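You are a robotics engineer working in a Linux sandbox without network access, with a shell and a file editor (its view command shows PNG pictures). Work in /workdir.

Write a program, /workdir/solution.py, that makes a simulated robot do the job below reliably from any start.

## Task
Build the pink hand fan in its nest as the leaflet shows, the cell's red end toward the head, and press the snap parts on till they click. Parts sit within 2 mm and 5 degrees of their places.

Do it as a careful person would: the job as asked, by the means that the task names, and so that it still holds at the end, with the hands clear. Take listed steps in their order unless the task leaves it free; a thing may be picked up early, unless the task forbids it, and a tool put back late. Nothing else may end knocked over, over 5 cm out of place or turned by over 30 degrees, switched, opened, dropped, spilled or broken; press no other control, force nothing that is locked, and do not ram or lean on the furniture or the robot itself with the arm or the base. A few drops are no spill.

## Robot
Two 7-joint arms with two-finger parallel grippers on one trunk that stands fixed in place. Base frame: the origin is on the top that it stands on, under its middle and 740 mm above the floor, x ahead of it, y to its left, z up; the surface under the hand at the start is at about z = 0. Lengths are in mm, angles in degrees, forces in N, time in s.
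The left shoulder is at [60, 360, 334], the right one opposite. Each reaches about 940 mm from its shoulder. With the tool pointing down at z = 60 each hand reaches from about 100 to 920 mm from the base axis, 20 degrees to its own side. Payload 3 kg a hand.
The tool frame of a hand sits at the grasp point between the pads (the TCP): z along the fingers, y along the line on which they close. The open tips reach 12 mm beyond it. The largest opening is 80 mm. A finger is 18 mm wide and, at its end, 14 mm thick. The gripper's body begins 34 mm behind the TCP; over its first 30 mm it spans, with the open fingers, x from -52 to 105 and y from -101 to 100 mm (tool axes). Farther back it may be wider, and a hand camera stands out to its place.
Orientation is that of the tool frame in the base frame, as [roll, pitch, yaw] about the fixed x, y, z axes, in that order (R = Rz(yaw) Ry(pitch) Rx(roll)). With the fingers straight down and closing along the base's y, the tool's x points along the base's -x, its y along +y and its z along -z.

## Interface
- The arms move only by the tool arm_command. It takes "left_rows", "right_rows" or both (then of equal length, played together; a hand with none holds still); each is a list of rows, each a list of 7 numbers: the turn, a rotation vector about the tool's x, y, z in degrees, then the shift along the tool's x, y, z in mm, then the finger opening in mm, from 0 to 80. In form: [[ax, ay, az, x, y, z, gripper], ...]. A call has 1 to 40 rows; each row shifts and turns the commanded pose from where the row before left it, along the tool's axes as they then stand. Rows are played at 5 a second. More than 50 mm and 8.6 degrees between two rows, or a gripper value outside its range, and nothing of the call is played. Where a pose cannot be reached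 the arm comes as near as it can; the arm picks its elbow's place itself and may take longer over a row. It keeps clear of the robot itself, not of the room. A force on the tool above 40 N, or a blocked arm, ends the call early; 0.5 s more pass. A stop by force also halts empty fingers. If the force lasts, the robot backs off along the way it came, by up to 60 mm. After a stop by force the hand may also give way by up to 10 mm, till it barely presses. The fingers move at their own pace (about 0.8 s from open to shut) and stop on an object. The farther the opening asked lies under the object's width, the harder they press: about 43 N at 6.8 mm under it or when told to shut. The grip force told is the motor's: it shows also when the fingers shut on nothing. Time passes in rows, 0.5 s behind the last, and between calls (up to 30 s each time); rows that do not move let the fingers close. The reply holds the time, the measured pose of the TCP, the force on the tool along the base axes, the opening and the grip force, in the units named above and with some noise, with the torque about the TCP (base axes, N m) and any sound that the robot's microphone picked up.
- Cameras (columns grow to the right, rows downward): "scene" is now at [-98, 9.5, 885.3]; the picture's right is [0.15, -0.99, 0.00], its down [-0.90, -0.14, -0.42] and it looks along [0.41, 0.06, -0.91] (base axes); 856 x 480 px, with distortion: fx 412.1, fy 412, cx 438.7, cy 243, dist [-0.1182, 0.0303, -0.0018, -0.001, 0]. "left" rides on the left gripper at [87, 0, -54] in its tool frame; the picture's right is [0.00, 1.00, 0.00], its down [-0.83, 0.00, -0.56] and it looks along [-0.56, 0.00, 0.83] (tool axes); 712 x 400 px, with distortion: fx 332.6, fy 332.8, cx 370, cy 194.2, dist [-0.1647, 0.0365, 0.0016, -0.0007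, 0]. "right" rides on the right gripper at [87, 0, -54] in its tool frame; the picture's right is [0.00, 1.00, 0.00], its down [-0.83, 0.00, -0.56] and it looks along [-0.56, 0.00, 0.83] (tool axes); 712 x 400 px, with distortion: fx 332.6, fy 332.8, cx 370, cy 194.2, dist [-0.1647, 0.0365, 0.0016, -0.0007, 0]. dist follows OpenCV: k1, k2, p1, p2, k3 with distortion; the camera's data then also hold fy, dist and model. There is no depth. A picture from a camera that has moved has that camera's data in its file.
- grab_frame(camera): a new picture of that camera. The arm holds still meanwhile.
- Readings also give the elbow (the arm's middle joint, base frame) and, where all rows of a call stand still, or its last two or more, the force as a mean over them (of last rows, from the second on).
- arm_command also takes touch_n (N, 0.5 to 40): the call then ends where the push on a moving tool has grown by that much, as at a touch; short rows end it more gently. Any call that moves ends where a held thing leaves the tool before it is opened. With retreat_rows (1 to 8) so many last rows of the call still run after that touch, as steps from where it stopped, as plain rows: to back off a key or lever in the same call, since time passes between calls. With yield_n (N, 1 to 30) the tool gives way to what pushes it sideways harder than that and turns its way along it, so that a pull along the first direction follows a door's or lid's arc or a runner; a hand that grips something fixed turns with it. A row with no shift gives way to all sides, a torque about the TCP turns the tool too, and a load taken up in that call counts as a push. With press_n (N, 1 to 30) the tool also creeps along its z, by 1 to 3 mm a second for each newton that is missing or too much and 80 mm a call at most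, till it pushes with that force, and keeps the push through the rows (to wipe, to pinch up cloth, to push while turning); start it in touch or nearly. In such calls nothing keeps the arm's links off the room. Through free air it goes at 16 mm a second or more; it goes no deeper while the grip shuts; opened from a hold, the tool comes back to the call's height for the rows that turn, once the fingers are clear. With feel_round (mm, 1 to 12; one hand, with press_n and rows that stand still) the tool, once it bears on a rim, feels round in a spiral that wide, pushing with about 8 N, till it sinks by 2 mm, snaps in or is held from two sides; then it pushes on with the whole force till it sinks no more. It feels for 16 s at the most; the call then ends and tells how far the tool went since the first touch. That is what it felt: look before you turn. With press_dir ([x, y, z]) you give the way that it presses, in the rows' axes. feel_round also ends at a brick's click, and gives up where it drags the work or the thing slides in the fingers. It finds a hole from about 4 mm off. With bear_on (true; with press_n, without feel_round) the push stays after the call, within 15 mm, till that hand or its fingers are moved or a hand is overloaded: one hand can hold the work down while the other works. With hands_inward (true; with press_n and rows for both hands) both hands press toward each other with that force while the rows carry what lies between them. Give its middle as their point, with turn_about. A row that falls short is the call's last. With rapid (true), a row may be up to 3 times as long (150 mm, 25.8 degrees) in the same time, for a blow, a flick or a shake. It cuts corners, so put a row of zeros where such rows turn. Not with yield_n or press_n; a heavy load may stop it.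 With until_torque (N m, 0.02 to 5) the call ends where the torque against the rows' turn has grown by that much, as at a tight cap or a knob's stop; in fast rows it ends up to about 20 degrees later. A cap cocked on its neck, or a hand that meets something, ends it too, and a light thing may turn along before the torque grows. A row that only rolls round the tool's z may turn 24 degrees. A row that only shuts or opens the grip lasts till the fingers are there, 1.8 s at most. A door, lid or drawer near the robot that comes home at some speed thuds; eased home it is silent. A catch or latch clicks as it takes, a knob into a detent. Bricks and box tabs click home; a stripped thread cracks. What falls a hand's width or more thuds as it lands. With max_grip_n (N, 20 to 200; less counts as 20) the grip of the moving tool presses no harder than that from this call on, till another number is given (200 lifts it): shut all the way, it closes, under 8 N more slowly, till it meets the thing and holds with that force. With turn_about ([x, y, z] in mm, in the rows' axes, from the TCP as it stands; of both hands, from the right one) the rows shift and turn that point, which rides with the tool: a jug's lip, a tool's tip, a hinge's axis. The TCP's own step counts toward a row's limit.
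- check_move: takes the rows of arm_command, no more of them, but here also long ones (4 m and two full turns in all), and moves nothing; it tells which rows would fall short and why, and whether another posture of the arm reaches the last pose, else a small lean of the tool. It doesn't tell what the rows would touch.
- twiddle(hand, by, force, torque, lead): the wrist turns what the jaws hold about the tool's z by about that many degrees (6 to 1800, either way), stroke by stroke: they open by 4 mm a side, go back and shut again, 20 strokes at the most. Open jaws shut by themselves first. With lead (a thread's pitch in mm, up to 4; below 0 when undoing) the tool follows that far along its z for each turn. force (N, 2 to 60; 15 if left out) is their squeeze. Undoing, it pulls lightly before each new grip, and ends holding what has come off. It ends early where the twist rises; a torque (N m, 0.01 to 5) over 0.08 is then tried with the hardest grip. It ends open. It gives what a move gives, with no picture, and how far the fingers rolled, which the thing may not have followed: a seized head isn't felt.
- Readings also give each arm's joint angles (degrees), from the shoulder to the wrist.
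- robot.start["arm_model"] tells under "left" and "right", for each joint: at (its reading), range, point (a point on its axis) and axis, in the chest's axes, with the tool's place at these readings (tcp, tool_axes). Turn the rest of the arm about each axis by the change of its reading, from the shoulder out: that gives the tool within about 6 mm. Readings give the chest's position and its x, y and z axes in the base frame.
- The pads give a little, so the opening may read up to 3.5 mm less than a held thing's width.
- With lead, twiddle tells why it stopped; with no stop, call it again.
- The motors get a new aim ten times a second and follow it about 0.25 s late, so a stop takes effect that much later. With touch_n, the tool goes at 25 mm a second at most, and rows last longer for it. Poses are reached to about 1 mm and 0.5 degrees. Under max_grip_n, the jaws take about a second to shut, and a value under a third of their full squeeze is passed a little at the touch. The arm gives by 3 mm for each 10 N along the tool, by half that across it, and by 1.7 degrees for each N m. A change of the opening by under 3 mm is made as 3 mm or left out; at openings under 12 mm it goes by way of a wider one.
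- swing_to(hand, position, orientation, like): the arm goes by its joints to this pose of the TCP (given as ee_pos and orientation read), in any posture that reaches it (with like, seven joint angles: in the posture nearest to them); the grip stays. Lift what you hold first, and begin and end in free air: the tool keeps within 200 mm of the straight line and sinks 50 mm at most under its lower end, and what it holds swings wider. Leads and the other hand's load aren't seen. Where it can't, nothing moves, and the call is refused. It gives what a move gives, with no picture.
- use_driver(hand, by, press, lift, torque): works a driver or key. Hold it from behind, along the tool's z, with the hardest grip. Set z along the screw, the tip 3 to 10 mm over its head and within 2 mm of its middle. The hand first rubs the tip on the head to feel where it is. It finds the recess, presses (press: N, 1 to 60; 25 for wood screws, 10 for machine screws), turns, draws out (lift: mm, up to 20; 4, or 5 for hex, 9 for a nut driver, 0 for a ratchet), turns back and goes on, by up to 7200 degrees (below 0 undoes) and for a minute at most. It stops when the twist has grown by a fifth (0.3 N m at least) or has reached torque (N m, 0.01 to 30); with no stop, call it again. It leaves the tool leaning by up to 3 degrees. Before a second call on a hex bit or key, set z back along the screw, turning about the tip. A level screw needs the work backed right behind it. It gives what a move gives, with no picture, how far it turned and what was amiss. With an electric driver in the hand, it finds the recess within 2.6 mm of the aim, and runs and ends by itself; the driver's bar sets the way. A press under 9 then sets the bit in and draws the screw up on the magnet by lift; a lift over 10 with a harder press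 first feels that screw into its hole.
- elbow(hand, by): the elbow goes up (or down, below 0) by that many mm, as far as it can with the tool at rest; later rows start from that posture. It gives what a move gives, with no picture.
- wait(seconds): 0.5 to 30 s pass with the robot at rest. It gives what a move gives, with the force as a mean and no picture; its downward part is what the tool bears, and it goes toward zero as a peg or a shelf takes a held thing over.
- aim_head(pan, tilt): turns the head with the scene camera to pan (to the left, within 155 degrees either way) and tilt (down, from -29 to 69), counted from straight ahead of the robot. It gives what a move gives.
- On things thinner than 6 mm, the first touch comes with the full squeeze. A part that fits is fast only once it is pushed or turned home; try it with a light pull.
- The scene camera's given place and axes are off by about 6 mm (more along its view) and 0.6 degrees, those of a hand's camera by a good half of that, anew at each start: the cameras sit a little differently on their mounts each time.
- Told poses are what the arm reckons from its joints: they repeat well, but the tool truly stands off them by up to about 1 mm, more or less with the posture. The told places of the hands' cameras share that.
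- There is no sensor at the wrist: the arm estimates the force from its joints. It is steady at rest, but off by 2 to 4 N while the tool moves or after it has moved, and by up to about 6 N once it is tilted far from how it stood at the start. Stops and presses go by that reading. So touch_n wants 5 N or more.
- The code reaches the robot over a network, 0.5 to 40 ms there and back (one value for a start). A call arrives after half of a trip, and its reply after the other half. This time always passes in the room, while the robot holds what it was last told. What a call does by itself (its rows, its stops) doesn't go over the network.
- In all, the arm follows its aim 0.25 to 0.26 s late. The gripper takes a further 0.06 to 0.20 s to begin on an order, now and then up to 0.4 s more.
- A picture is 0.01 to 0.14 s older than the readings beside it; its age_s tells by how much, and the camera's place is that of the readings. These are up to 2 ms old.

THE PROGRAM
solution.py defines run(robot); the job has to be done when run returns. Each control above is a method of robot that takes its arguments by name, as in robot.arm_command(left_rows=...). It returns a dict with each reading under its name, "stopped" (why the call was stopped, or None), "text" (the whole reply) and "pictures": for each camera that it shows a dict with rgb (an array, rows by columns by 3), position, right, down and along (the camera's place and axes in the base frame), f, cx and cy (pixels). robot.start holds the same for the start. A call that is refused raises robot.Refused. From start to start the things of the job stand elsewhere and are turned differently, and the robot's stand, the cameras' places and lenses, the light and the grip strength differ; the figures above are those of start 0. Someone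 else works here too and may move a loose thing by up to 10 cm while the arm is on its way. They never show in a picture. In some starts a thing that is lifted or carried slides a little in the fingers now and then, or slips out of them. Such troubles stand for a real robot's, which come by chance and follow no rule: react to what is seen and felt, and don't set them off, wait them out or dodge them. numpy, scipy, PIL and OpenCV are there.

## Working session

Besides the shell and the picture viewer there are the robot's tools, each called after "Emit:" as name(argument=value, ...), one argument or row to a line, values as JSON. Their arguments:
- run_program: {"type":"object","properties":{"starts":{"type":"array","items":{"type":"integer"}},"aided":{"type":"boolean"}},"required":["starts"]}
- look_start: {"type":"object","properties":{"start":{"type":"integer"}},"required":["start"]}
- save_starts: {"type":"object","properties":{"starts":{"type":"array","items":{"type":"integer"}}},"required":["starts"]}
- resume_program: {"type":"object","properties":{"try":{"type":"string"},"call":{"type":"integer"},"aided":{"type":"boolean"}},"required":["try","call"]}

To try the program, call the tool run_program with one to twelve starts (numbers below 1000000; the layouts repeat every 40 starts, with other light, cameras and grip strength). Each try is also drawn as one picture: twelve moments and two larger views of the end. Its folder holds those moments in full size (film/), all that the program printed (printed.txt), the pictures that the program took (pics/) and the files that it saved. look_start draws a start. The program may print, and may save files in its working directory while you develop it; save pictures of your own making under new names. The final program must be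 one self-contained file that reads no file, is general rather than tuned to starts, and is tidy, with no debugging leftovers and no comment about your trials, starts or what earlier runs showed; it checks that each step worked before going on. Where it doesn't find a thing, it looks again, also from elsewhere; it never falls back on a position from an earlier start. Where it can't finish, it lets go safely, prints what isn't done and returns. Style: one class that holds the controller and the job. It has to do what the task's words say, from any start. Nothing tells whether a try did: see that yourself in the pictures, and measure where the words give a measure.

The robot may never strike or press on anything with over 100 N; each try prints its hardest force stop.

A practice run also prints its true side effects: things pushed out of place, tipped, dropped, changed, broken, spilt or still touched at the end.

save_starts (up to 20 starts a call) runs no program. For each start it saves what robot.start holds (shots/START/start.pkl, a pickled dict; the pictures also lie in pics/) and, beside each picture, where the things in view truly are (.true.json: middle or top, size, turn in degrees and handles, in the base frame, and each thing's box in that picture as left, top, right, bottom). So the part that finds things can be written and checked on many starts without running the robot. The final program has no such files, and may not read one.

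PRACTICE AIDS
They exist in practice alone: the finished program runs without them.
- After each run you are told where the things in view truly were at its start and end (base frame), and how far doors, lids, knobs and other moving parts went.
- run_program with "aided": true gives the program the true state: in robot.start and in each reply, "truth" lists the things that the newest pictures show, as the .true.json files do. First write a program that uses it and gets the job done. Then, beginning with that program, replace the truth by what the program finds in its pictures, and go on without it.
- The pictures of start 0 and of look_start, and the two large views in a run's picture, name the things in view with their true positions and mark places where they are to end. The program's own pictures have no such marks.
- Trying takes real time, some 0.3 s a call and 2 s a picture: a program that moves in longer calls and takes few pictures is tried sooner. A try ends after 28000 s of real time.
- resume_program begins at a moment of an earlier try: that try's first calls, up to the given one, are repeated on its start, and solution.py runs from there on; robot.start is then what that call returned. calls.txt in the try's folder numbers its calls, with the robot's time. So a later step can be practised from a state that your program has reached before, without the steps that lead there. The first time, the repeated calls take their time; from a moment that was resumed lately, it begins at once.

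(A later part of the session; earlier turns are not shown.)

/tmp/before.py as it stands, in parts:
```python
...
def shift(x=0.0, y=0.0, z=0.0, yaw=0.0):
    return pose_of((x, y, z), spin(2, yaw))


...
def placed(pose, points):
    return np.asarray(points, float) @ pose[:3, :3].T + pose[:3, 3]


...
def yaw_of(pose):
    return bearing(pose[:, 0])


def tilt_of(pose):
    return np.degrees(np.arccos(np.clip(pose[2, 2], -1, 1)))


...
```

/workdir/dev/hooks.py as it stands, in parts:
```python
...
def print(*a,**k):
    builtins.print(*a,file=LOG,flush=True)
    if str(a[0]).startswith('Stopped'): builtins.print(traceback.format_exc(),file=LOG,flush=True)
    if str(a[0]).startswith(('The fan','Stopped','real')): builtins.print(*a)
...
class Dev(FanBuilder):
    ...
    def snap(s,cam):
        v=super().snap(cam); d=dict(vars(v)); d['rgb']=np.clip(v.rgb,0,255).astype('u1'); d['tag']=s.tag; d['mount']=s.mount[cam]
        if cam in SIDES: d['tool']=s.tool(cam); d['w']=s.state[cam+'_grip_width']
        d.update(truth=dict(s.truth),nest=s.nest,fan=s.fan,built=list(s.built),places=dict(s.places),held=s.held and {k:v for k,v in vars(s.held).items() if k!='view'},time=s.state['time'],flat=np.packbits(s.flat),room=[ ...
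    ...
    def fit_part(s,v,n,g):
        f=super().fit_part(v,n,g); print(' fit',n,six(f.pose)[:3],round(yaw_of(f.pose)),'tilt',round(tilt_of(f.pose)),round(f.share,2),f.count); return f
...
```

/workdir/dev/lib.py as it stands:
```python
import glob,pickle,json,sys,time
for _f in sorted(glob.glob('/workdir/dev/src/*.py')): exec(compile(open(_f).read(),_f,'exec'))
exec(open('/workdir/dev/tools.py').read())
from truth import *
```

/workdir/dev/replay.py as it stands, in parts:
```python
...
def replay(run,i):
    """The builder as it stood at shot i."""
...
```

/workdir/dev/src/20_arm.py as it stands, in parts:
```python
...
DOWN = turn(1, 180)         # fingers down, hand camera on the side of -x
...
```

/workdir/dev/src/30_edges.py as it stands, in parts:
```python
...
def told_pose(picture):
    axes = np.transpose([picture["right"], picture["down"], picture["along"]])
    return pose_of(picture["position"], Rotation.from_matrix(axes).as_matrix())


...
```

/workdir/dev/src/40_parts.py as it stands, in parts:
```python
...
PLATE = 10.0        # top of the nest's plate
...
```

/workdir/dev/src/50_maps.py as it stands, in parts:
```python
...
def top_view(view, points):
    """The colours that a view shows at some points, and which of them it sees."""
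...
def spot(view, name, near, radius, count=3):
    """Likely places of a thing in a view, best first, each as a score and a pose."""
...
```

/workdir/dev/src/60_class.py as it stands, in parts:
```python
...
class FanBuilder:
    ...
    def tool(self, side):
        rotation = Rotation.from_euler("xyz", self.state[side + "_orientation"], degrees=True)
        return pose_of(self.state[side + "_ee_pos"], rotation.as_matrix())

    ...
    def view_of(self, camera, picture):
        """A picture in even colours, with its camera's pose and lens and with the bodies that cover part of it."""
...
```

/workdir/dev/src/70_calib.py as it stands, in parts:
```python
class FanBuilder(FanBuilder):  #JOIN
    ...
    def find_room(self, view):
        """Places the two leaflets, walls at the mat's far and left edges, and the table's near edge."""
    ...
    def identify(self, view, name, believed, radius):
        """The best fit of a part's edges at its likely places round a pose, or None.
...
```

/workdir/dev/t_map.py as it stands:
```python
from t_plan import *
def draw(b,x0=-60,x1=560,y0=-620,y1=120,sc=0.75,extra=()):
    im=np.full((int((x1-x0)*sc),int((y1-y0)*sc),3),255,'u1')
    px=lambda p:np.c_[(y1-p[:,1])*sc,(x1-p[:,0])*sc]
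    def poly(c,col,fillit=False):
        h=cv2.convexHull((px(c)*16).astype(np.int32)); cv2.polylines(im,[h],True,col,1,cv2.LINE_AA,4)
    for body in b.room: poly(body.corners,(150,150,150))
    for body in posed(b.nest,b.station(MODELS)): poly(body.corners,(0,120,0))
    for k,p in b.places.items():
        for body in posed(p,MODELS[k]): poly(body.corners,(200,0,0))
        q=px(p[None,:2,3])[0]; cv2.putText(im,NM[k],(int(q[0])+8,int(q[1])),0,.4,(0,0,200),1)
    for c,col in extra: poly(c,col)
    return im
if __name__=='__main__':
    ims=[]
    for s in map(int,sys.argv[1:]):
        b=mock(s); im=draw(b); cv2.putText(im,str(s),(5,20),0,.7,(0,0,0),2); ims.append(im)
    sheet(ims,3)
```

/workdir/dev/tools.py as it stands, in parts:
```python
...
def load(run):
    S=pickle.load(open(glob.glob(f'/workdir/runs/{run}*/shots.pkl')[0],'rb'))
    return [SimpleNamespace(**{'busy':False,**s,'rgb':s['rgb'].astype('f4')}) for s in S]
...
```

View /tmp/a.png

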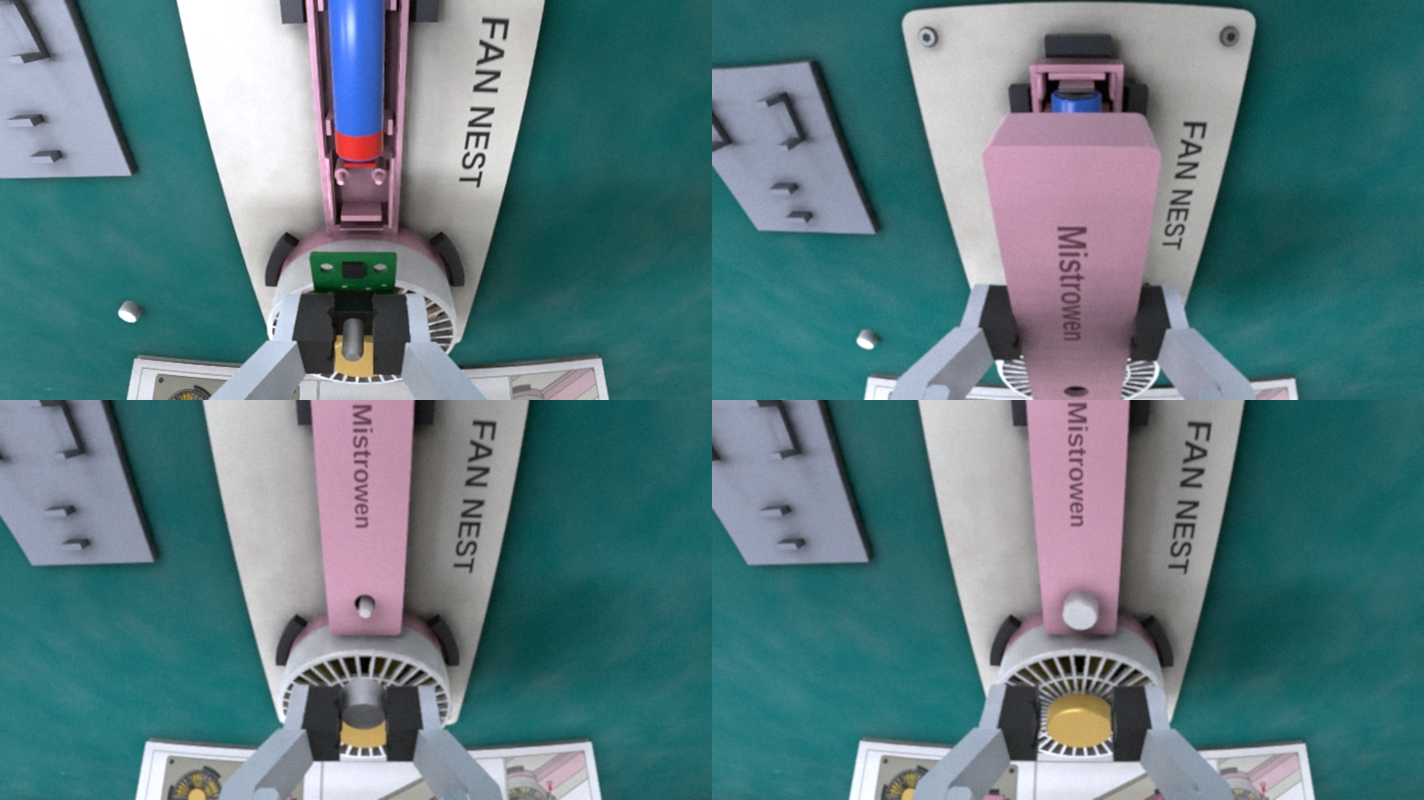

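```bash
cd /workdir; cat dev/x_stem.py; grep -a -h -i -E "stem|gauge" runs/042*/log.txt | cut -c1-200 | head -40; echo; grep -a -h -i -E "stem|gauge" runs/043*/log.txt | cut -c1-200 | head -14; cd dev; python t_stem.py 043 047
```

```text
STEM=[prism(circle(3),29.5,32.8,'light','top sides')]
class Dev2(Dev):
    def gauge(s,side,label,model,covered=True):
        s.tag='gauge '+label; v=s.snap(side); built=s.built; s.built=list(PARTS)[:9]; fan=s.fan; p=s.fit_fan(v); s.built=built; s.fan=fan
        cov=fit_pose([v],posed(PARTS['handle shell'].seat,MODELS['handle shell'][:1]),p,[1,1,1,.01,.01,.5],(4,2.5,2.5))
        st=fit_pose([v],model,cov.pose,[2,2,.02,.01,.01,.01],(6,4,2.5,2.5)); t=s.truth['switch board']; u=s.truth['back shell']
        print('  GAUGE',label,(inv(cov.pose)@st.pose)[:2,3].round(1),np.subtract(t['centre'],u['centre'])[:2]+(12,0),t['yaw']-u['yaw'],t['tilt'],t['foot_top_z'])
    def let_go(s,side,slack=9):
        n=s.held and s.held.name; super().let_go(side,slack)
        if n=='handle shell' and s.tag.startswith('over'): s.gauge(side,'released',posed(shift(-68),STEM))
    def insert(s):
        n=s.held.name; side=s.held.side; r=super().insert()
        if r and n=='handle shell': s.set_fingers(side,43); s.gauge(side,'pressed',posed(shift(-68),STEM))
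        if r and n=='push button':
            B=posed(PARTS[n].seat,MODELS[n]); s.set_fingers(side,26); s.gauge(side,'final',B); goal=s.goal; up=s.tool(side)
        return r
Dev=Dev2
  GAUGE released [-2.  -0.1] [0. 0.] 0.0 0 [24.0, 44.0]
  GAUGE pressed [ 0.2 -0.9] [-1.  0.] 0.0 0 [24.0, 44.0]
  GAUGE final [ 0.3 -0.1] [0. 0.] 0.0 0 [24.0, 44.0]
  GAUGE (1, 0) [0.1 0.3] [0. 0.] 0.0 0 [24.0, 44.0]
  GAUGE (-1, 0) [-0.5 -0.6] [ 0. -1.] 0.0 0 [24.0, 44.0]
  GAUGE (0, 1) [-0.2  0.7] [-1.  1.] 2.0 0 [24.0, 44.0]
  GAUGE (0, -1) [-0.2 -1.1] [0. 0.] -2.0 0 [24.0, 44.0]
  GAUGE released [1.3 0.2] [1. 0.] 0.0 0 [24.0, 44.0]
  GAUGE pressed [0.9 0.4] [1. 0.] 0.0 0 [24.0, 44.0]
  GAUGE final [0.3 0.6] [1. 0.] 0.0 0 [24.0, 44.0]
  GAUGE (1, 0) [0.1 0.4] [0. 0.] 0.0 0 [24.0, 44.0]
  GAUGE (-1, 0) [-0.5  0.5] [0. 1.] 0.0 0 [24.0, 44.0]
  GAUGE (0, 1) [-0.2  1. ] [0. 1.] 2.0 0 [24.0, 44.0]
  GAUGE (0, -1) [-0.3  0. ] [0. 0.] 1.0 0 [24.0, 44.0]
  GAUGE released [-2.3 -0.4] [0. 0.] 0.0 0 [24.0, 44.0]
  GAUGE pressed [-0.1  0.3] [0. 1.] 2.0 0 [24.0, 44.0]
  GAUGE final [ 0.3 -0. ] [0. 0.] 1.0 0 [24.0, 44.0]
  GAUGE (1, 0) [-0.1 -0. ] [0. 0.] 0.0 0 [24.0, 44.0]
  GAUGE (-1, 0) [-0.2  0.8] [0. 1.] 3.0 0 [24.0, 44.0]
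  GAUGE (0, 1) [-0.3  0.6] [-1.  1.] 2.0 0 [24.0, 44.0]
  GAUGE (0, -1) [-0.3 -1.3] [ 0. -1.] -2.0 0 [24.0, 44.0]
  GAUGE released [-1.8 -0.4] [0. 0.] 0.0 0 [24.0, 44.0]
  GAUGE pressed [-0.3  0.3] [0. 0.] 0.0 0 [24.0, 44.0]
  GAUGE final [ 0.2 -0.3] [0. 0.] 0.0 0 [24.0, 44.0]
  GAUGE (1, 0) [0.  0.3] [0. 1.] 0.0 0 [24.0, 44.0]
  GAUGE (-1, 0) [-0.6  0.1] [0. 0.] 0.0 0 [24.0, 44.0]
  GAUGE (0, 1) [-0.2  1.1] [-1.  1.] 3.0 0 [24.0, 44.0]
  GAUGE (0, -1) [-0.2 -0.6] [0. 0.] 0.0 0 [24.0, 44.0]
  GAUGE released [-0.7 -1.3] [0. 0.] 0.0 0 [24.0, 44.0]
  GAUGE pressed [ 0.7 -0.6] [0. 0.] 0.0 0 [24.0, 44.0]
  GAUGE final [ 0.2 -0.1] [0. 0.] 0.0 0 [24.0, 44.0]
  GAUGE (1, 0) [0.  0.2] [0. 0.] 0.0 0 [24.0, 44.0]
  GAUGE (-1, 0) [-0.4 -0.4] [-1.  0.] -1.0 0 [24.0, 44.0]
  GAUGE (0, 1) [-0.3  0.3] [0. 0.] 0.0 0 [24.0, 44.0]
  GAUGE (0, -1) [-0.2 -1.1] [0. 0.] -3.0 0 [24.0, 44.0]
  GAUGE released [-1.4 -0.4] [1. 0.] 0.0 0 [24.0, 44.0]
  GAUGE pressed [ 1.8 -0.1] [1. 0.] 1.0 1 [23.0, 44.0]
  GAUGE final [1.4 0.4] [2. 1.] 1.0 1 [23.0, 44.0]
  GAUGE (1, 0) [1.3 0.4] [1. 0.] 1.0 1 [23.0, 44.0]
  GAUGE (-1, 0) [1.3 0.4] [2. 1.] 1.0 1 [23.0, 44.0]

  GAUGE released [ 2. -1.] [0. 1.] 0.0 0 [24.0, 44.0]
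  GAUGE pressed [ 1.3 -1.3] [0. 0.] 0.0 0 [24.0, 44.0]
  GAUGE final [-0.2 -0.6] [0. 0.] 0.0 0 [24.0, 44.0]
  GAUGE released [ 1.5 -0. ] [0. 0.] 0.0 0 [24.0, 44.0]
  GAUGE pressed [1.2 0.1] [0. 1.] 0.0 0 [24.0, 44.0]
  GAUGE final [ 0.3 -0.1] [0. 0.] 0.0 0 [24.0, 44.0]
  GAUGE released [ 1.2 -0.1] [0. 0.] 0.0 0 [24.0, 44.0]
  GAUGE pressed [ 0.4 -0.1] [0. 1.] 0.0 0 [24.0, 44.0]
  GAUGE final [0.1 0. ] [1. 0.] 0.0 0 [24.0, 44.0]
  GAUGE released [ 0.2 -1.4] [0. 0.] 0.0 0 [24.0, 44.0]
  GAUGE pressed [ 1.8 -1.5] [0. 0.] 0.0 0 [24.0, 44.0]
  GAUGE final [-0.1  0. ] [1. 1.] 0.0 0 [24.0, 44.0]
  GAUGE released [-2.9 -0.2] [0. 0.] 0.0 0 [24.0, 44.0]
  GAUGE pressed [-0.6  0. ] [-1.  1.] 0.0 0 [24.0, 44.0]
['1041', '1055', '1057', '1059', '1060', '1064', '1065', '1066', '1067', '1070', '1073', '1074', '1021', '1022', '1054', '125', '141', '2028', '2030', '2032', '211', '217', '264', '53']
stem x [-0.3 -0.  -0.2  0.1 -0.5 -0.1  0.1  0.3 -0.   0.1  0.  -0.1 -0.2 -0.2  0.1 -0.3 -0.2  1.1 -0.2 -0.4  0.4 -0.  -0.  -0.1] y [-0.2  0.1 -0.1 -0.2 -0.1 -0.4 -0.  -0.9 -0.4 -0.3 -0.1  0.  -0.3 -0.1 -0.2 -0.3 -0.3  0.4 -0.3  0.  -0.5 -1.1 -0.   0.2]
button x [-0.3  0.3  0.2 -0.1 -0.3 -0.4  0.1 -0.4  0.2  0.2  0.2  0.3  0.1 -0.4  0.2  0.1  0.2  1.  -0.1 -0.3  0.1  0.2  0.2 -0.2] y [-0.6 -0.2  0.   0.  -0.2  0.8 -0.1 -0.3 -0.2  0.  -0.5  0.2  0.6  0.3 -0.6  0.4  0.2  0.4  0.2 -0.6  0.  -0.7  0.4  0.2]
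```

```bash
cd /workdir; grep -a -B3 -A12 "reach False" runs/047_start1054/log.txt | cut -c1-150 | head -60; cd dev; cat > pic.py <<'E'
from replay import *
def pic(b,run,start,n,w):
    """A view from a picture of an unlogged try."""
    f=glob.glob(f'/workdir/runs/{run}_start{start}/pics/{n:03d}_*.json')[0]; cam=f.split('_')[-1][:-5]; c=json.load(open(f)); c['rgb']=cv2.imread(f[:-5]+'.png')[...,::-1]
    pose=told_pose(c); b.tool=lambda side:pose@inv(b.mount[cam]); b.state[cam+'_grip_width']=w
    return b.view_of(cam,c)
def builder(run,i):
    b,S=replay(run,i); b.find_room([v for v in S[:i+1] if v.camera=='scene'][-1])
    for v in S:
        b.mount[v.camera]=v.mount
    return b,S
def gains(b,run,start,nest):
    for f in sorted(glob.glob(f'/workdir/runs/{run}_start{start}/pics/0[0-4]*.json'))[3:]:
        n=int(f.split('/')[-1][:3]); v=pic(b,run,start,n,80)
        spots=np.array([[(x,y,PLATE) for x in range(-170,50,6) for y in (-60,-52,-44,-36,36,60)]]); c,s=top_view(v,placed(nest,spots)); p=np.median(c[s],0); b.gains[v.camera]=b.gains[v.camera]*p[1]/p
E
cat > t_2030.py <<'E'
from pic import *
b,S=builder('047_start2030',22); gains(b,'046',2030,b.nest); b.slipped={'motor'}; b.places.pop('motor',None); print(b.built,list(b.places))
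for n in (203,209,257,265,269):
    v=pic(b,'046',2030,n,39); at=np.array([293,-69,0.]) if n<260 else np.array([320,547,0.])
    print(n,[(h,[(round(float(s),2),p[:2,3].round().tolist()) for s,p in spot(v,'motor',at+(0,0,h),100,2)]) for h in (0,5,18)])
    f=b.fit_part(v,'motor',shift(*at[:2],5 if n<260 else 18)); print('  fit',f.pose[:3,3].round(),round(tilt_of(f.pose)),round(f.share,2),f.count)
    f=b.identify(v,'motor',shift(*at+(15,15,0)),130); print('  identify',f and (f.pose[:3,3].round(),round(tilt_of(f.pose)),round(f.share,2),f.count))
b,S=builder('047_start2032',22); gains(b,'046',2032,b.nest); b.slipped={'back shell'}; b.built=[]; b.places={k:p for k,p in b.places.items() if k not in('motor','back shell')}
for n in (112,128,138,143,163,169,185,197,213,225,240,252,271,276):
    v=pic(b,'046',2032,n,49); t=b.tool(v.camera); f=b.identify(v,'back shell',shift(*t[:2,3]),130); m=spot(v,'motor',(260,164,0),30,1)[0]
    print(n,v.camera,t[:3,3].round(),round(tilt_of(t@DOWN)),'shell',f and (f.pose[:3,3].round().tolist(),round(yaw_of(f.pose)),round(tilt_of(f.pose)),round(f.share,2)),'motor in tool',placed(inv(t),(260,164,14)).round(),round(float(m[0]),2))
E
python t_2030.py
```

```text
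 grip motor ('left', 29, 'direct', 39, 20, 0, '', '', '', [57, 35, 1, 110, -1, 35, 79]) 1.0
 fit motor [ 387.67 -171.93    0.  ] 0 tilt 0 0.96 149
 grip motor ('left', 22, 'direct', 39, 20, 0, '', '', '', [57, 35, 1, 110, -1, 35, 79]) 0.9
 reach False [ 0.13 -0.16  3.6 ] [-0.7  0.   0.9] ['front guard', 'rotor', 'badge', 'handle shell', 'cell rest', 'push button', 'cell', 'switch board'
 take False 136 39.5 0.0
 grip motor ('left', 25, 'direct', 39, 40, 0, '', '', '', [57, 35, 1, 110, -1, 35, 99]) 0.9
 fit motor [ 387.78 -171.78    0.  ] 0 tilt 0 0.9 142
 grip motor ('left', 25, 'direct', 39, 40, 0, '', '', '', [57, 35, 1, 110, -1, 35, 99]) 0.9
 reach False [ 0.42 -0.32  3.4 ] [-2.1 -0.1  1.5] ['front guard', 'rotor', 'badge', 'handle shell', 'cell rest', 'push button', 'cell', 'switch board'
 take False 147 39.5 0.0
 grip motor ('left', 31, 'direct', 39, 0, 0, '', '', '', [57, 35, 1, 110, -1, 35, 59]) 0.8
 fit motor [ 387.63 -172.14   -0.  ] 0 tilt 0 0.96 151
 grip motor ('left', 19, 'direct', 39, 0, 0, '', '', '', [57, 35, 1, 110, -1, 35, 59]) 0.9
 reach False [-0.03  0.24  3.5 ] [-2.1  1.3  6.9] ['front guard', 'rotor', 'badge', 'handle shell', 'cell rest', 'push button', 'cell', 'switch board'
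 take False 158 39.5 0.0
 grip motor ('left', 22, 'direct', 39, -20, 0, '', '', '', [57, 35, 1, 110, -1, 35, 39]) 0.8
 fit motor [ 387.59 -171.8    -0.  ] 0 tilt 0 0.97 151
 grip motor ('left', 17, 'direct', 39, -20, 0, '', '', '', [57, 35, 1, 110, -1, 35, 39]) 0.8
 reach False [ 0.11 -0.3   3.5 ] [-1.7 -0.8  6.1] ['front guard', 'rotor', 'badge', 'handle shell', 'cell rest', 'push button', 'cell', 'switch board'
 take False 169 39.5 0.1
 grip motor ('left', 20, 'direct', 39, -40, 0, '', '', '', [57, 35, 1, 110, -1, 35, 19]) 0.9
 fit motor [ 387.58 -172.12   -0.  ] 0 tilt 0 0.99 153
 grip motor ('left', 20, 'direct', 39, -40, 0, '', '', '', [57, 35, 1, 110, -1, 35, 19]) 0.9
 reach False [ 0.42 -0.48  3.5 ] [-2.2 -0.4  0.8] ['front guard', 'rotor', 'badge', 'handle shell', 'cell rest', 'push button', 'cell', 'switch board'
 take False 180 39.5 0.0
 grip motor ('left', 23, 'direct', 39, -60, 0, '', '', '', [57, 35, 1, 110, -1, 35, -1]) 0.9
 fit motor [ 387.65 -172.14   -0.  ] 0 tilt 0 0.99 156
 grip motor ('left', 24, 'direct', 39, -60, 0, '', '', '', [57, 35, 1, 110, -1, 35, -1]) 0.9
 gripped [-0.    0.06  0.01 -0.  ] ('TRUE', [-0.3, 0.1, 6.0], 1, 46)
 take True 193 22.8 36.4
 slide True [ 0.  0. -0.] [0.71 0.71 0.71 0.71] ('TRUE', [0.3, 0.5, 6.6], 1, 46)
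 fan [-0.02 -0.04  0.12  0.03] [0.27 0.35 0.21]
 lower -0.5 [[-0.3, -0.1, 0.2], [-0.3, -0.2, -0.0], [0.4, -0.3, 2.5]] [-0.5  0.9  6.2] 201
 press False -0.5/9 -0.5/11 -0.5/16 -0.5/4 [ 0.21 -0.09]
 insert True ([413.0, 30.0, 25.0], [13.0, 38.0], 137.0, 0)
===== clamp ring 207 281.2
['back shell'] ['front guard', 'rotor', 'badge', 'handle shell', 'cell rest', 'clamp ring', 'push button', 'cell', 'switch board']
203 [(0, [(0.33, [289.0, -73.0]), (0.18, [279.0, -121.0])]), (5, [(0.33, [293.0, -71.0]), (0.18, [283.0, -119.0])]), (18, [(0.68, [193.0, 25.0]), (0.29, [305.0, -63.0])])]
  fit [293. -70.   4.] 1 0.98 153
  identify (array([293., -70.,   4.]), 1, np.float64(0.98), np.int64(153))
209 [(0, [(0.29, [297.0, -71.0]), (0.17, [245.0, -5.0])]), (5, [(0.27, [295.0, -71.0]), (0.17, [243.0, -7.0])]), (18, [(0.29, [285.0, -69.0]), (0.17, [239.0, -9.0])])]
  fit [298. -70.   0.] 0 0.87 141
  identify (array([430., -61.,  12.]), 90, np.float64(0.5), np.int64(31))
257 [(0, [(0.32, [299.0, -71.0]), (0.18, [389.0, -93.0])]), (5, [(0.3, [295.0, -69.0]), (0.18, [385.0, -93.0])]), (18, [(0.3, [285.0, -67.0]), (0.17, [235.0, -5.0])])]
  fit [295. -70.   5.] 2 0.93 151
  identify (array([295., -70.,   5.]), 2, np.float64(0.93), np.int64(151))
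265 [(0, [(0.12, [360.0, 561.0]), (0.12, [336.0, 585.0])]), (5, [(0.13, [330.0, 587.0]), (0.12, [338.0, 587.0])]), (18, [(0.13, [340.0, 589.0]), (0.12, [338.0, 589.0])])]
  fit [332. 557.  49.] 4 0.33 56
  identify (array([291., 562.,  12.]), 90, np.float64(0.78), np.int64(44))
269 [(0, [(0.18, [272.0, 463.0]), (0.13, [338.0, 585.0])]), (5, [(0.18, [276.0, 469.0]), (0.16, [272.0, 463.0])]), (18, [(0.18, [282.0, 481.0]), (0.13, [340.0, 591.0])])]
  fit [329. 560.  39.] 1 0.37 59
  identify (array([364., 524.,  12.]), 90, np.float64(0.78), np.int64(39))
112 right [363. 201.  64.] 0 shell ([371.0, 112.0, -0.0], -84, 0, np.float64(0.44)) motor in tool [ 29. 106.  51.] 0.78
128 right [241. 209.  59.] 0 shell None motor in tool [ 29. -39.  45.] 0.07
138 right [267. 178.  60.] 0 shell ([239.0, 117.0, 10.0], -108, 16, np.float64(0.94)) motor in tool [-16.  -1.  46.] 0.17
143 right [244. 171.  85.] 16 shell ([240.0, 118.0, 11.0], -109, 16, np.float64(0.96)) motor in tool [-16.   3.  71.] 0.04
163 right [316. 130.  60.] 0 shell ([250.0, 132.0, 12.0], -180, 19, np.float64(0.93)) motor in tool [-56. -34.  45.] 0.16
169 right [319. 113.  69.] 19 shell ([249.0, 133.0, 12.0], -180, 19, np.float64(0.96)) motor in tool [-55. -31.  71.] 0.14
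185 right [241. 130.  59.] 0 shell None motor in tool [ 19. -34.  45.] 0.66
197 right [239. 130.  59.] 0 shell ([172.0, 129.0, -0.0], -179, 0, np.float64(0.48)) motor in tool [-21.  33.  46.] 0.53
213 left [247. 131.  68.] 0 shell ([181.0, 130.0, 5.0], -179, 1, np.float64(0.97)) motor in tool [ 14. -33.  54.] 0.74
225 left [239. 131.  68.] 0 shell ([173.0, 129.0, 5.0], -179, 0, np.float64(0.79)) motor in tool [-22.  32.  54.] 0.68
240 right [265. 133.  59.] 0 shell None motor in tool [ 4. 32. 45.] 0.67
252 right [289. 132.  59.] 0 shell None motor in tool [28. 32. 45.] 0.63
271 right [216. 155.  60.] 0 shell ([152.0, 156.0, 4.0], 179, 9, np.float64(0.98)) motor in tool [44. -9. 46.] 0.04
276 right [208. 153.  78.] 9 shell ([153.0, 156.0, 5.0], 179, 9, np.float64(0.96)) motor in tool [ 41. -10.  71.] 0.05
```

```bash
cd /workdir; wc -l dev/src/*; cat dev/src/70_calib*
```

```text
    22 dev/src/00_head.py
    80 dev/src/10_geom.py
   125 dev/src/20_arm.py
   203 dev/src/30_edges.py
   206 dev/src/40_parts.py
   150 dev/src/50_maps.py
   258 dev/src/60_class.py
   288 dev/src/70_calib.py
   502 dev/src/80_job.py
  1834 total
class FanBuilder(FanBuilder):  #JOIN
    def is_hidden(self, point, tool):
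        """Whether something in the room stands between a point and the camera of a hand at this pose."""
        return clearance(np.linspace(placed(tool, EYE), point, 30), 3.0, self.room).min() < 0

    def view_from(self, side, point, distance, yaws):
        """Aims a hand's camera at a point from the easiest of some directions and returns its view, or None."""
        bodies, in_tool, options = self.obstacles(), self.tool_balls(side), []
        for yaw in yaws:
            tool = shift(*point, yaw) @ DOWN @ shift(*-(EYE + distance * GAZE))
            posture, cost = self.posture_for(side, [tool], bodies, in_tool)
            options.append((posture, cost - 30 * (yaw == yaws[0]) + 500 * self.is_hidden(point, tool)))
        for posture, _ in sorted(options, key=lambda option: option[1])[:3]:
            if posture is not None and self.take_turn(side) and self.travel(side, posture):
                return self.snap(side)
        return None

    def look_down_on(self, point, distances):
        """A view of a point from well above, with whichever hand gets there, or None."""
        sides = sorted(self.nest_for, key=lambda side: abs(norm((point - SHOULDER[side])[:2]) - 450))
        ways = product((point, point + 80 * unit(outward(point))), distances, sides)
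        return next(filter(None, (self.view_from(side, aim, far, range(0, 360, 45)) for aim, far, side in ways)), None)

    def find_nest(self, view, near, radius):
        """The pose of the nest in a view, or None. Its plate sets the camera's white balance."""
        fit = max((fit_pose([view], self.station(MODELS), pose, [5, 5, 5, 0.1, 0.1, 3], (8, 5, 3, 2.5))
                   for pose in spot_nest(view, near, radius)), key=lambda fit: fit.count)
        if fit.share < 0.5 or fit.count < 100:
            return None
        spots = np.array([[(x, y, PLATE) for x in range(-170, 50, 6) for y in (-60, -52, -44, -36, 36, 60)]])
        colours, seen = top_view(view, placed(fit.pose, spots))
        plate = np.median(colours[seen], 0)
        self.gains[view.camera] = self.gains[view.camera] * plate[1] / plate
        return fit.pose

    def find_room(self, view):
        """Places the two leaflets, walls at the mat's far and left edges, and the table's near edge."""
        yaws = yaw_of(self.nest) + np.arange(-9, 10, 3)
        self.leaflet = match(view, LOOKS["leaflet"], placed(self.nest, (140, 0, 0)), 100, yaws)[0][1]
        colours, seen = top_view(view, map_points(0))
        mat = cv2.erode((is_mat(colours) & seen).astype(np.uint8), np.ones((9, 9))) > 0
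        mat = placed(inv(self.nest), map_points(0)[mat])
        near, (far, left) = mat[:, 0].min() - 7, mat.max(0)[:2] + 7
        bounds = [prism(oblong(far, 2000, -2000, 2000), 0, 1500), prism(oblong(-2000, 2000, left, 2000), 0, 1500),
                  prism(oblong(-2000, near, -2000, 2000), 0, 20)]
        leaflets = posed(self.leaflet, [solid(tent(5))]) + posed(self.nest @ shift(100, -900), [solid(tent(25))])
        self.room = ROBOT_BODY + posed(self.nest, bounds) + leaflets

    def get_bearings(self):
        """Finds the nest and the room with the scene camera, which looks round if it must."""
        view = first = self.view_of("scene", self.robot.start["pictures"]["scene"])
        for pan in (0, 25, -25, 50, None):
            pose = self.find_nest(view, (380, 150, 0), 420)
            if pose is not None:
                break
            if pan is None:
                raise RuntimeError("the nest was not found")
            for side in SIDES:
                self.glide(side, shift(-30, 0, 50) @ self.tool(side))
            self.call("aim_head", pan=pan, tilt=62)
            view = self.snap("scene")
        if view is not first:
            self.call("aim_head", pan=0.6 * bearing(pose[:3, 3]), tilt=64)
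            view = self.snap("scene")
        self.nest = shift(*pose[:2, 3], 0, yaw_of(pose))
        self.find_room(view)
        self.carve(view)

    def rise(self, side):
        """Lifts a hand above the leaflet's top edge; fingers that are close to its sheet first follow its slope."""
        fingers, leaflet = finger_balls(self.opening[side]), posed(self.leaflet, [solid(tent(0))])
        if clearance(placed(self.tool(side), fingers[:, :3]), fingers[:, 3], leaflet).min() < 35:
            self.glide(side, shift(*self.leaflet[:3, :3] @ (14, 0, 40)) @ self.tool(side), 5, touch_n=7)
        if self.tool(side)[2, 3] < 320:
            self.glide(side, shift(z=330 - self.tool(side)[2, 3]) @ self.tool(side))

    def calibrate(self, side):
        """Finds how a hand's camera sits on its mount from views of the nest from several sides."""
        nest, views = self.nest, []
        for x, distance, yaws in ((-55, 250, (0, 30, -30)), (10, 165, (-90, -60, -30)), (-130, 165, (-90, -60, -120)),
                                  (-130, 165, (90, 60, 120)), (10, 165, (90, 60, 30))):
            view = self.view_from(side, placed(nest, (x, 0, PLATE)), distance, yaws)
            if view and not views:
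                seen = self.find_nest(view, nest[:3, 3], 50)
                nest = nest if seen is None else shift(*seen[:2, 3], 0, yaw_of(nest))
            views += [view] if view else []
        if len(views) < 3:
            return
        cameras = [inv(view.pose) @ nest for view in views]

        def poses_for(numbers):
            return [inv(nudge(numbers[:6])) @ camera @ nudge(numbers[6:12]) @ shift(*offset)
                    for camera, offset in zip(cameras, numbers[12:].reshape(-1, 3))]

        spread = np.r_[5, 5, 5, 0.5, 0.5, 0.5, 8, 8, 0.02, 0.01, 0.01, 2, np.full(3 * len(views), 0.06)]
        numbers, share, _ = fit_edges(views, NEST, poses_for, spread, (24, 16, 10, 6, 4, 3, 2.5, 2.5))
        if share > 0.5:
            self.mount[side] = self.mount[side] @ nudge(numbers[:6])
            self.nest = self.nest_for[side] = nest @ nudge(numbers[6:12])

    # ------------------------------------------------------------ finding the parts

    def carve(self, view):
        """Adds what a view shows of bare mat and known things to the map of where nothing unknown stands."""
        points = map_points(0)
        colours, seen = top_view(view, points)
        if view.camera in SIDES:
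            seen &= norm(points - view.pose[:3, 3], axis=-1) < 3 * view.pose[2, 3]
        self.flat |= seen & (is_mat(colours) | silhouette(view.pose[:3, 3], self.known_bodies(), 12))
        unknown = cv2.morphologyEx((~self.flat).astype(np.uint8), cv2.MORPH_OPEN, np.ones((5, 5)))
        self.clutter = CELL * cv2.distanceTransform(1 - unknown, cv2.DIST_L2, 5)

    def could_lie(self, name, pose, others=()):
        """Whether a thing at this pose would have its middle over the table, clear of the room and of some bodies."""
        middle = placed(pose, np.concatenate([body.corners for body in MODELS[name]]).mean(0))
        return clearance(level(middle[None, :2], 2.0), 0.0, [*self.room, *others])[0] > 0

    def note_parts(self, view, names, near, radius):
        """Enters the things that a view shows by their colours."""
        view = SimpleNamespace(**vars(view))
        leaflet = posed(inv(view.pose) @ self.leaflet, [solid(tent(8))])
        if (unit(leaflet[0].corners)[:, 2] > 0.5).all():
            view.covers = view.covers + leaflet
        for name in names:
            taken = [] if name in PARTS and PARTS[name].rides else self.known_bodies()
            missed = [place for other, place in self.misled if other == name]
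            options = [(score * 0.6 ** sum(norm(place - pose[:3, 3]) < 25 for place in missed), pose)
                       for score, pose in spot(view, name, near, radius) if self.could_lie(name, pose, taken)]
            score, pose = max(options, key=lambda option: option[0], default=(0, None))
            if score > (PARTS[name].least if name in PARTS else 0.6):
                self.places[name] = pose

    def survey(self):
        """Looks over the table with both arms parked, and starts a new list and map of what lies on it."""
        for side in SIDES:
            self.park(side)
        view = self.snap("scene")
        seen = self.find_nest(view, self.nest[:3, 3], 50)
        if seen is not None and self.nest_for:
            self.mount["scene"] = self.mount["scene"] @ inv(view.pose) @ self.nest @ inv(seen) @ view.pose
        view = self.view_of("scene", self.state["pictures"]["scene"])
        self.find_room(view)
        self.places, self.flat = {}, footprints() | silhouette((0, 0, 1e6), self.room[len(ROBOT_BODY):], 14)
        wanted = ["back shell", "front guard", "rotor", "badge", "handle shell", "cell rest", "clamp ring", "motor",
                  "push button", "cell", "switch board"]
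        self.note_parts(view, [name for name in wanted if name not in self.built], placed(self.nest, (-110, 0, 0)), 520)
        self.carve(view)

    def unseen_round(self, point, radius):
        """The places of the table near a point that no view has shown to be bare."""
        hidden = map_points(0)[self.clutter == 0]
        return hidden[norm(hidden - point, axis=1) < radius]

    def scan(self, point):
        """Enters the parts and the bare mat that a hand's camera sees round a point. Returns its view, or None."""
        view = self.look_down_on(point, (300, 220))
        if view:
            self.note_parts(view, [name for name in PARTS if name not in [*self.places, *self.built]], point, 260)
            self.carve(view)
        return view

    def search(self, name):
        """Looks for a part that is not on the list: with the scene camera, then from above with the hands."""
        self.survey()
        missed = [place for other, place in self.misled if other == name]
        first = missed[:2] + [placed(self.nest, (-60, 0, 0))] * (name in self.slipped)
        spots = [placed(self.nest, (x, y, 0)) for x in (-330, -130, 60, 230) for y in (-380, -150, 150, 380)
                 if x < 100 or abs(y) > 200]
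        while name not in self.places and spots:
            point = first.pop(0) if first else spots.pop(np.argmax([len(self.unseen_round(at, 130)) for at in spots]))
            view = self.scan(point)
            fit = self.identify(view, name, shift(*point), 200) if view and name not in self.places else None
            if fit and fit.share > 0.7 and all(norm(place - fit.pose[:3, 3]) > 25 for place in missed):
                self.places[name] = fit.pose
                self.carve(view)
        if name not in self.places and missed:
            self.misled = [entry for entry in self.misled if entry[0] != name]
            self.survey()
        return name in self.places

    def fit_part(self, view, name, guess):
        """Fits a part's edges from a rough pose: flat on the mat or, if that suits them better, raised or leaning."""
        model, yaw = MODELS[name], 6 if name in TURNS else 0.01
        alike = {"handle shell": 180, "switch board": 90}.get(name, 360)
        guesses = [guess @ shift(yaw=angle) for angle in range(0, 360, alike)]
        flat = max((fit_pose([view], model, shift(*start[:2, 3], 0, yaw_of(start)), [5, 5, 0.02, 0.01, 0.01, yaw],
                             (*first, 5, 3, 2.5)) for start in guesses for first in ((8,), (20, 12, 8))),
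                   key=lambda fit: fit.count)
        if flat.share > 0.5 and not (PARTS[name].rides or name in self.slipped or guess[2, 3] > 2):
            return flat
        toward = (view.pose[:3, 3] - guess[:3, 3]) / view.pose[2, 3]
        leans = [np.eye(4), turn(1, 18), turn(1, -18)] + [turn(0, 18), turn(0, -18)] * (name != "cell")
        spread = [5, 5, 5, 0.01 if name == "cell" else 10, 10, yaw]
        free = max((fit_pose([view], model, shift(*toward * rise) @ start @ lean, spread, (12, 8, 5, 3, 2.5, 2.5))
                    for start in (flat.pose, *guesses) for rise in (0, 10) for lean in leans),
                   key=lambda fit: fit.count)
        askew = free.pose[2, 3] > 2 or tilt_of(free.pose) > 6
        likely = tilt_of(free.pose) < 40 or name in self.slipped
        return free if askew and likely and free.count > 1.1 * flat.count else flat

    def fit_toppled(self, view, name, guess):
        """The fit of a part that lies on its side or upside down near a rough pose, or None if it looks upright."""
        model, mark = TOPPLES[name].model, TOPPLES[name].mark
        camera, middle, fits = view.pose[:3, 3], model[0].corners.mean(0), []
        ray, floor = placed(guess, middle) - camera, guess[2, 3] - grounded(guess, model)[2, 3]
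        for rest in TOPPLES[name].rests:
            rest = shift(*-placed(rest, middle)[:2]) @ rest
            point = camera + ray * (floor + placed(rest, middle)[2] - camera[2]) / ray[2]
            same = PARTS[name].round and abs(rest[2, 2]) > 0.99
            for yaw in yaw_of(guess) + np.arange(0, 360, 360 if same else 30):
                fits.append(fit_pose([view], posed(rest, model), shift(*point[:2], floor, yaw),
                                     [5, 5, 3 if floor > 2 else 0.6, 0.01, 0.01, 15], (14, 8, 5, 3, 2.5)))
                fits[-1].pose = fits[-1].pose @ rest
        best = max(fits, key=lambda fit: fit.count * fit.share ** (1 if name == "motor" else 2))
        best.share /= TOPPLES[name].plain
        if mark:
            normal, sight = unit(mark.corners.mean(0) - middle), unit(placed(best.pose, middle) - camera)
            ways = best.pose, best.pose @ shift(z=2 * middle[2]) @ turn(0, 180)
            shown, hidden = sorted(ways, key=lambda pose: pose[:3, :3] @ normal @ sight)
            if abs(best.pose[:3, 2] @ sight) > 0.45:
                best.pose = shown if shows(view, *posed(inv(view.pose) @ shown, [mark])) > 0.25 else hidden
            elif is_toppled(guess):
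                best.pose = max(ways, key=lambda pose: pose[:3, 2] @ guess[:3, 2])
        return best if is_toppled(best.pose) and best.share > 0.5 else None

    def depth_in_plate(self, name, pose, height):
        """How far the point at some height under a part's middle lies inside the nest's plate."""
        point = placed(pose, (PARTS[name].main.x, 0, 0)) + (0, 0, height)
        return -clearance(point[None], 0.0, posed(self.nest, NEST[:1]))[0]

    def identify(self, view, name, believed, radius):
        """The best fit of a part's edges at its likely places round a pose, or None.

        A part that has slipped from a hand is also sought on top of the nest and the fan, and toppled.
        """
        fit = self.fit_toppled(view, name, believed) if is_toppled(believed) else None
        if fit and fit.share > 0.6:
            return fit
        leads = spot(view, name, believed[:3, 3] * (1, 1, 0), radius, 2)
        for height in range(10, 51, 8) if name in self.slipped else ():
            leads += [lead for lead in spot(view, name, placed(self.nest, (-60, 0, height)), 130, 1)
                      if self.depth_in_plate(name, lead[1], 5 - height) > -10]
        if name in self.slipped & set(TOPPLES) and TOPPLES[name].look:
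            leads += match(view, TOPPLES[name].look, believed[:3, 3] * (1, 1, 0), radius, [0], 2)
        leads.sort(key=lambda lead: -lead[0])
        close = sum(score > 0.85 * leads[0][0] for score, _ in leads[:3])
        hunch = match(view, LOOKS[name], believed[:3, 3], 2, [yaw_of(believed)])
        rated = []
        for group in (leads[:close] + hunch, leads[close:3]):
            for score, guess in (lead for lead in group if lead[0] > 0.5 * PARTS[name].least):
                fit = self.fit_part(view, name, guess)
                toppled = self.fit_toppled(view, name, guess) if name in self.slipped & set(TOPPLES) else None
                fit = toppled if toppled and (tilt_of(fit.pose) < 1 or toppled.share > fit.share - 0.25) else fit
                possible = self.could_lie(name, fit.pose) and self.depth_in_plate(name, fit.pose, 2.5) < 1
                if possible and fit.share > 0.4 and fit.count > 20:
                    if fit.share > 0.75:
                        return fit
                    rated.append((score * fit.share ** 2, fit))
            if rated:
                return max(rated, key=lambda option: option[0])[1]
        return None

    def doubt(self, name, pose):
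        """Lets the search for a part favour other places than this one."""
        self.misled.append((name, pose[:3, 3]))

    def examine(self, view, name):
        """Measures a part, and the things round it, in a hand's view. A part that isn't there leaves the list.

        Tells whether the measure is sure: a good fit, or one that bears out what was believed.
        """
        believed = self.places.pop(name)
        for other, pose in self.places.items():
            if tilt_of(pose) < 1 and in_sight(view, placed(inv(view.pose), pose[:3, 3]), 20):
                fit = fit_pose([view], MODELS[other], pose, [4, 4, 0.02, 0.01, 0.01, 3 if other in TURNS else 0.01])
                if fit.share > 0.6 and fit.count > 25:
                    self.places[other] = fit.pose
        fit, steady = self.identify(view, name, believed, 130), False
        if fit:
            change = inv(believed) @ fit.pose
            turned = abs(wrapped(yaw_of(change), 360 if name == "handle shell" else TURNS.get(name, (1,))[0]))
            steady = norm(change[:3, 3]) < 3.5 and max(turned, tilt_of(change)) < 6
        if steady or (fit and fit.share > 0.5):
            self.places[name] = fit.pose
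        else:
            self.doubt(name, believed)
        self.carve(view)
        return name in self.places and (steady or fit.share > 0.7)
```

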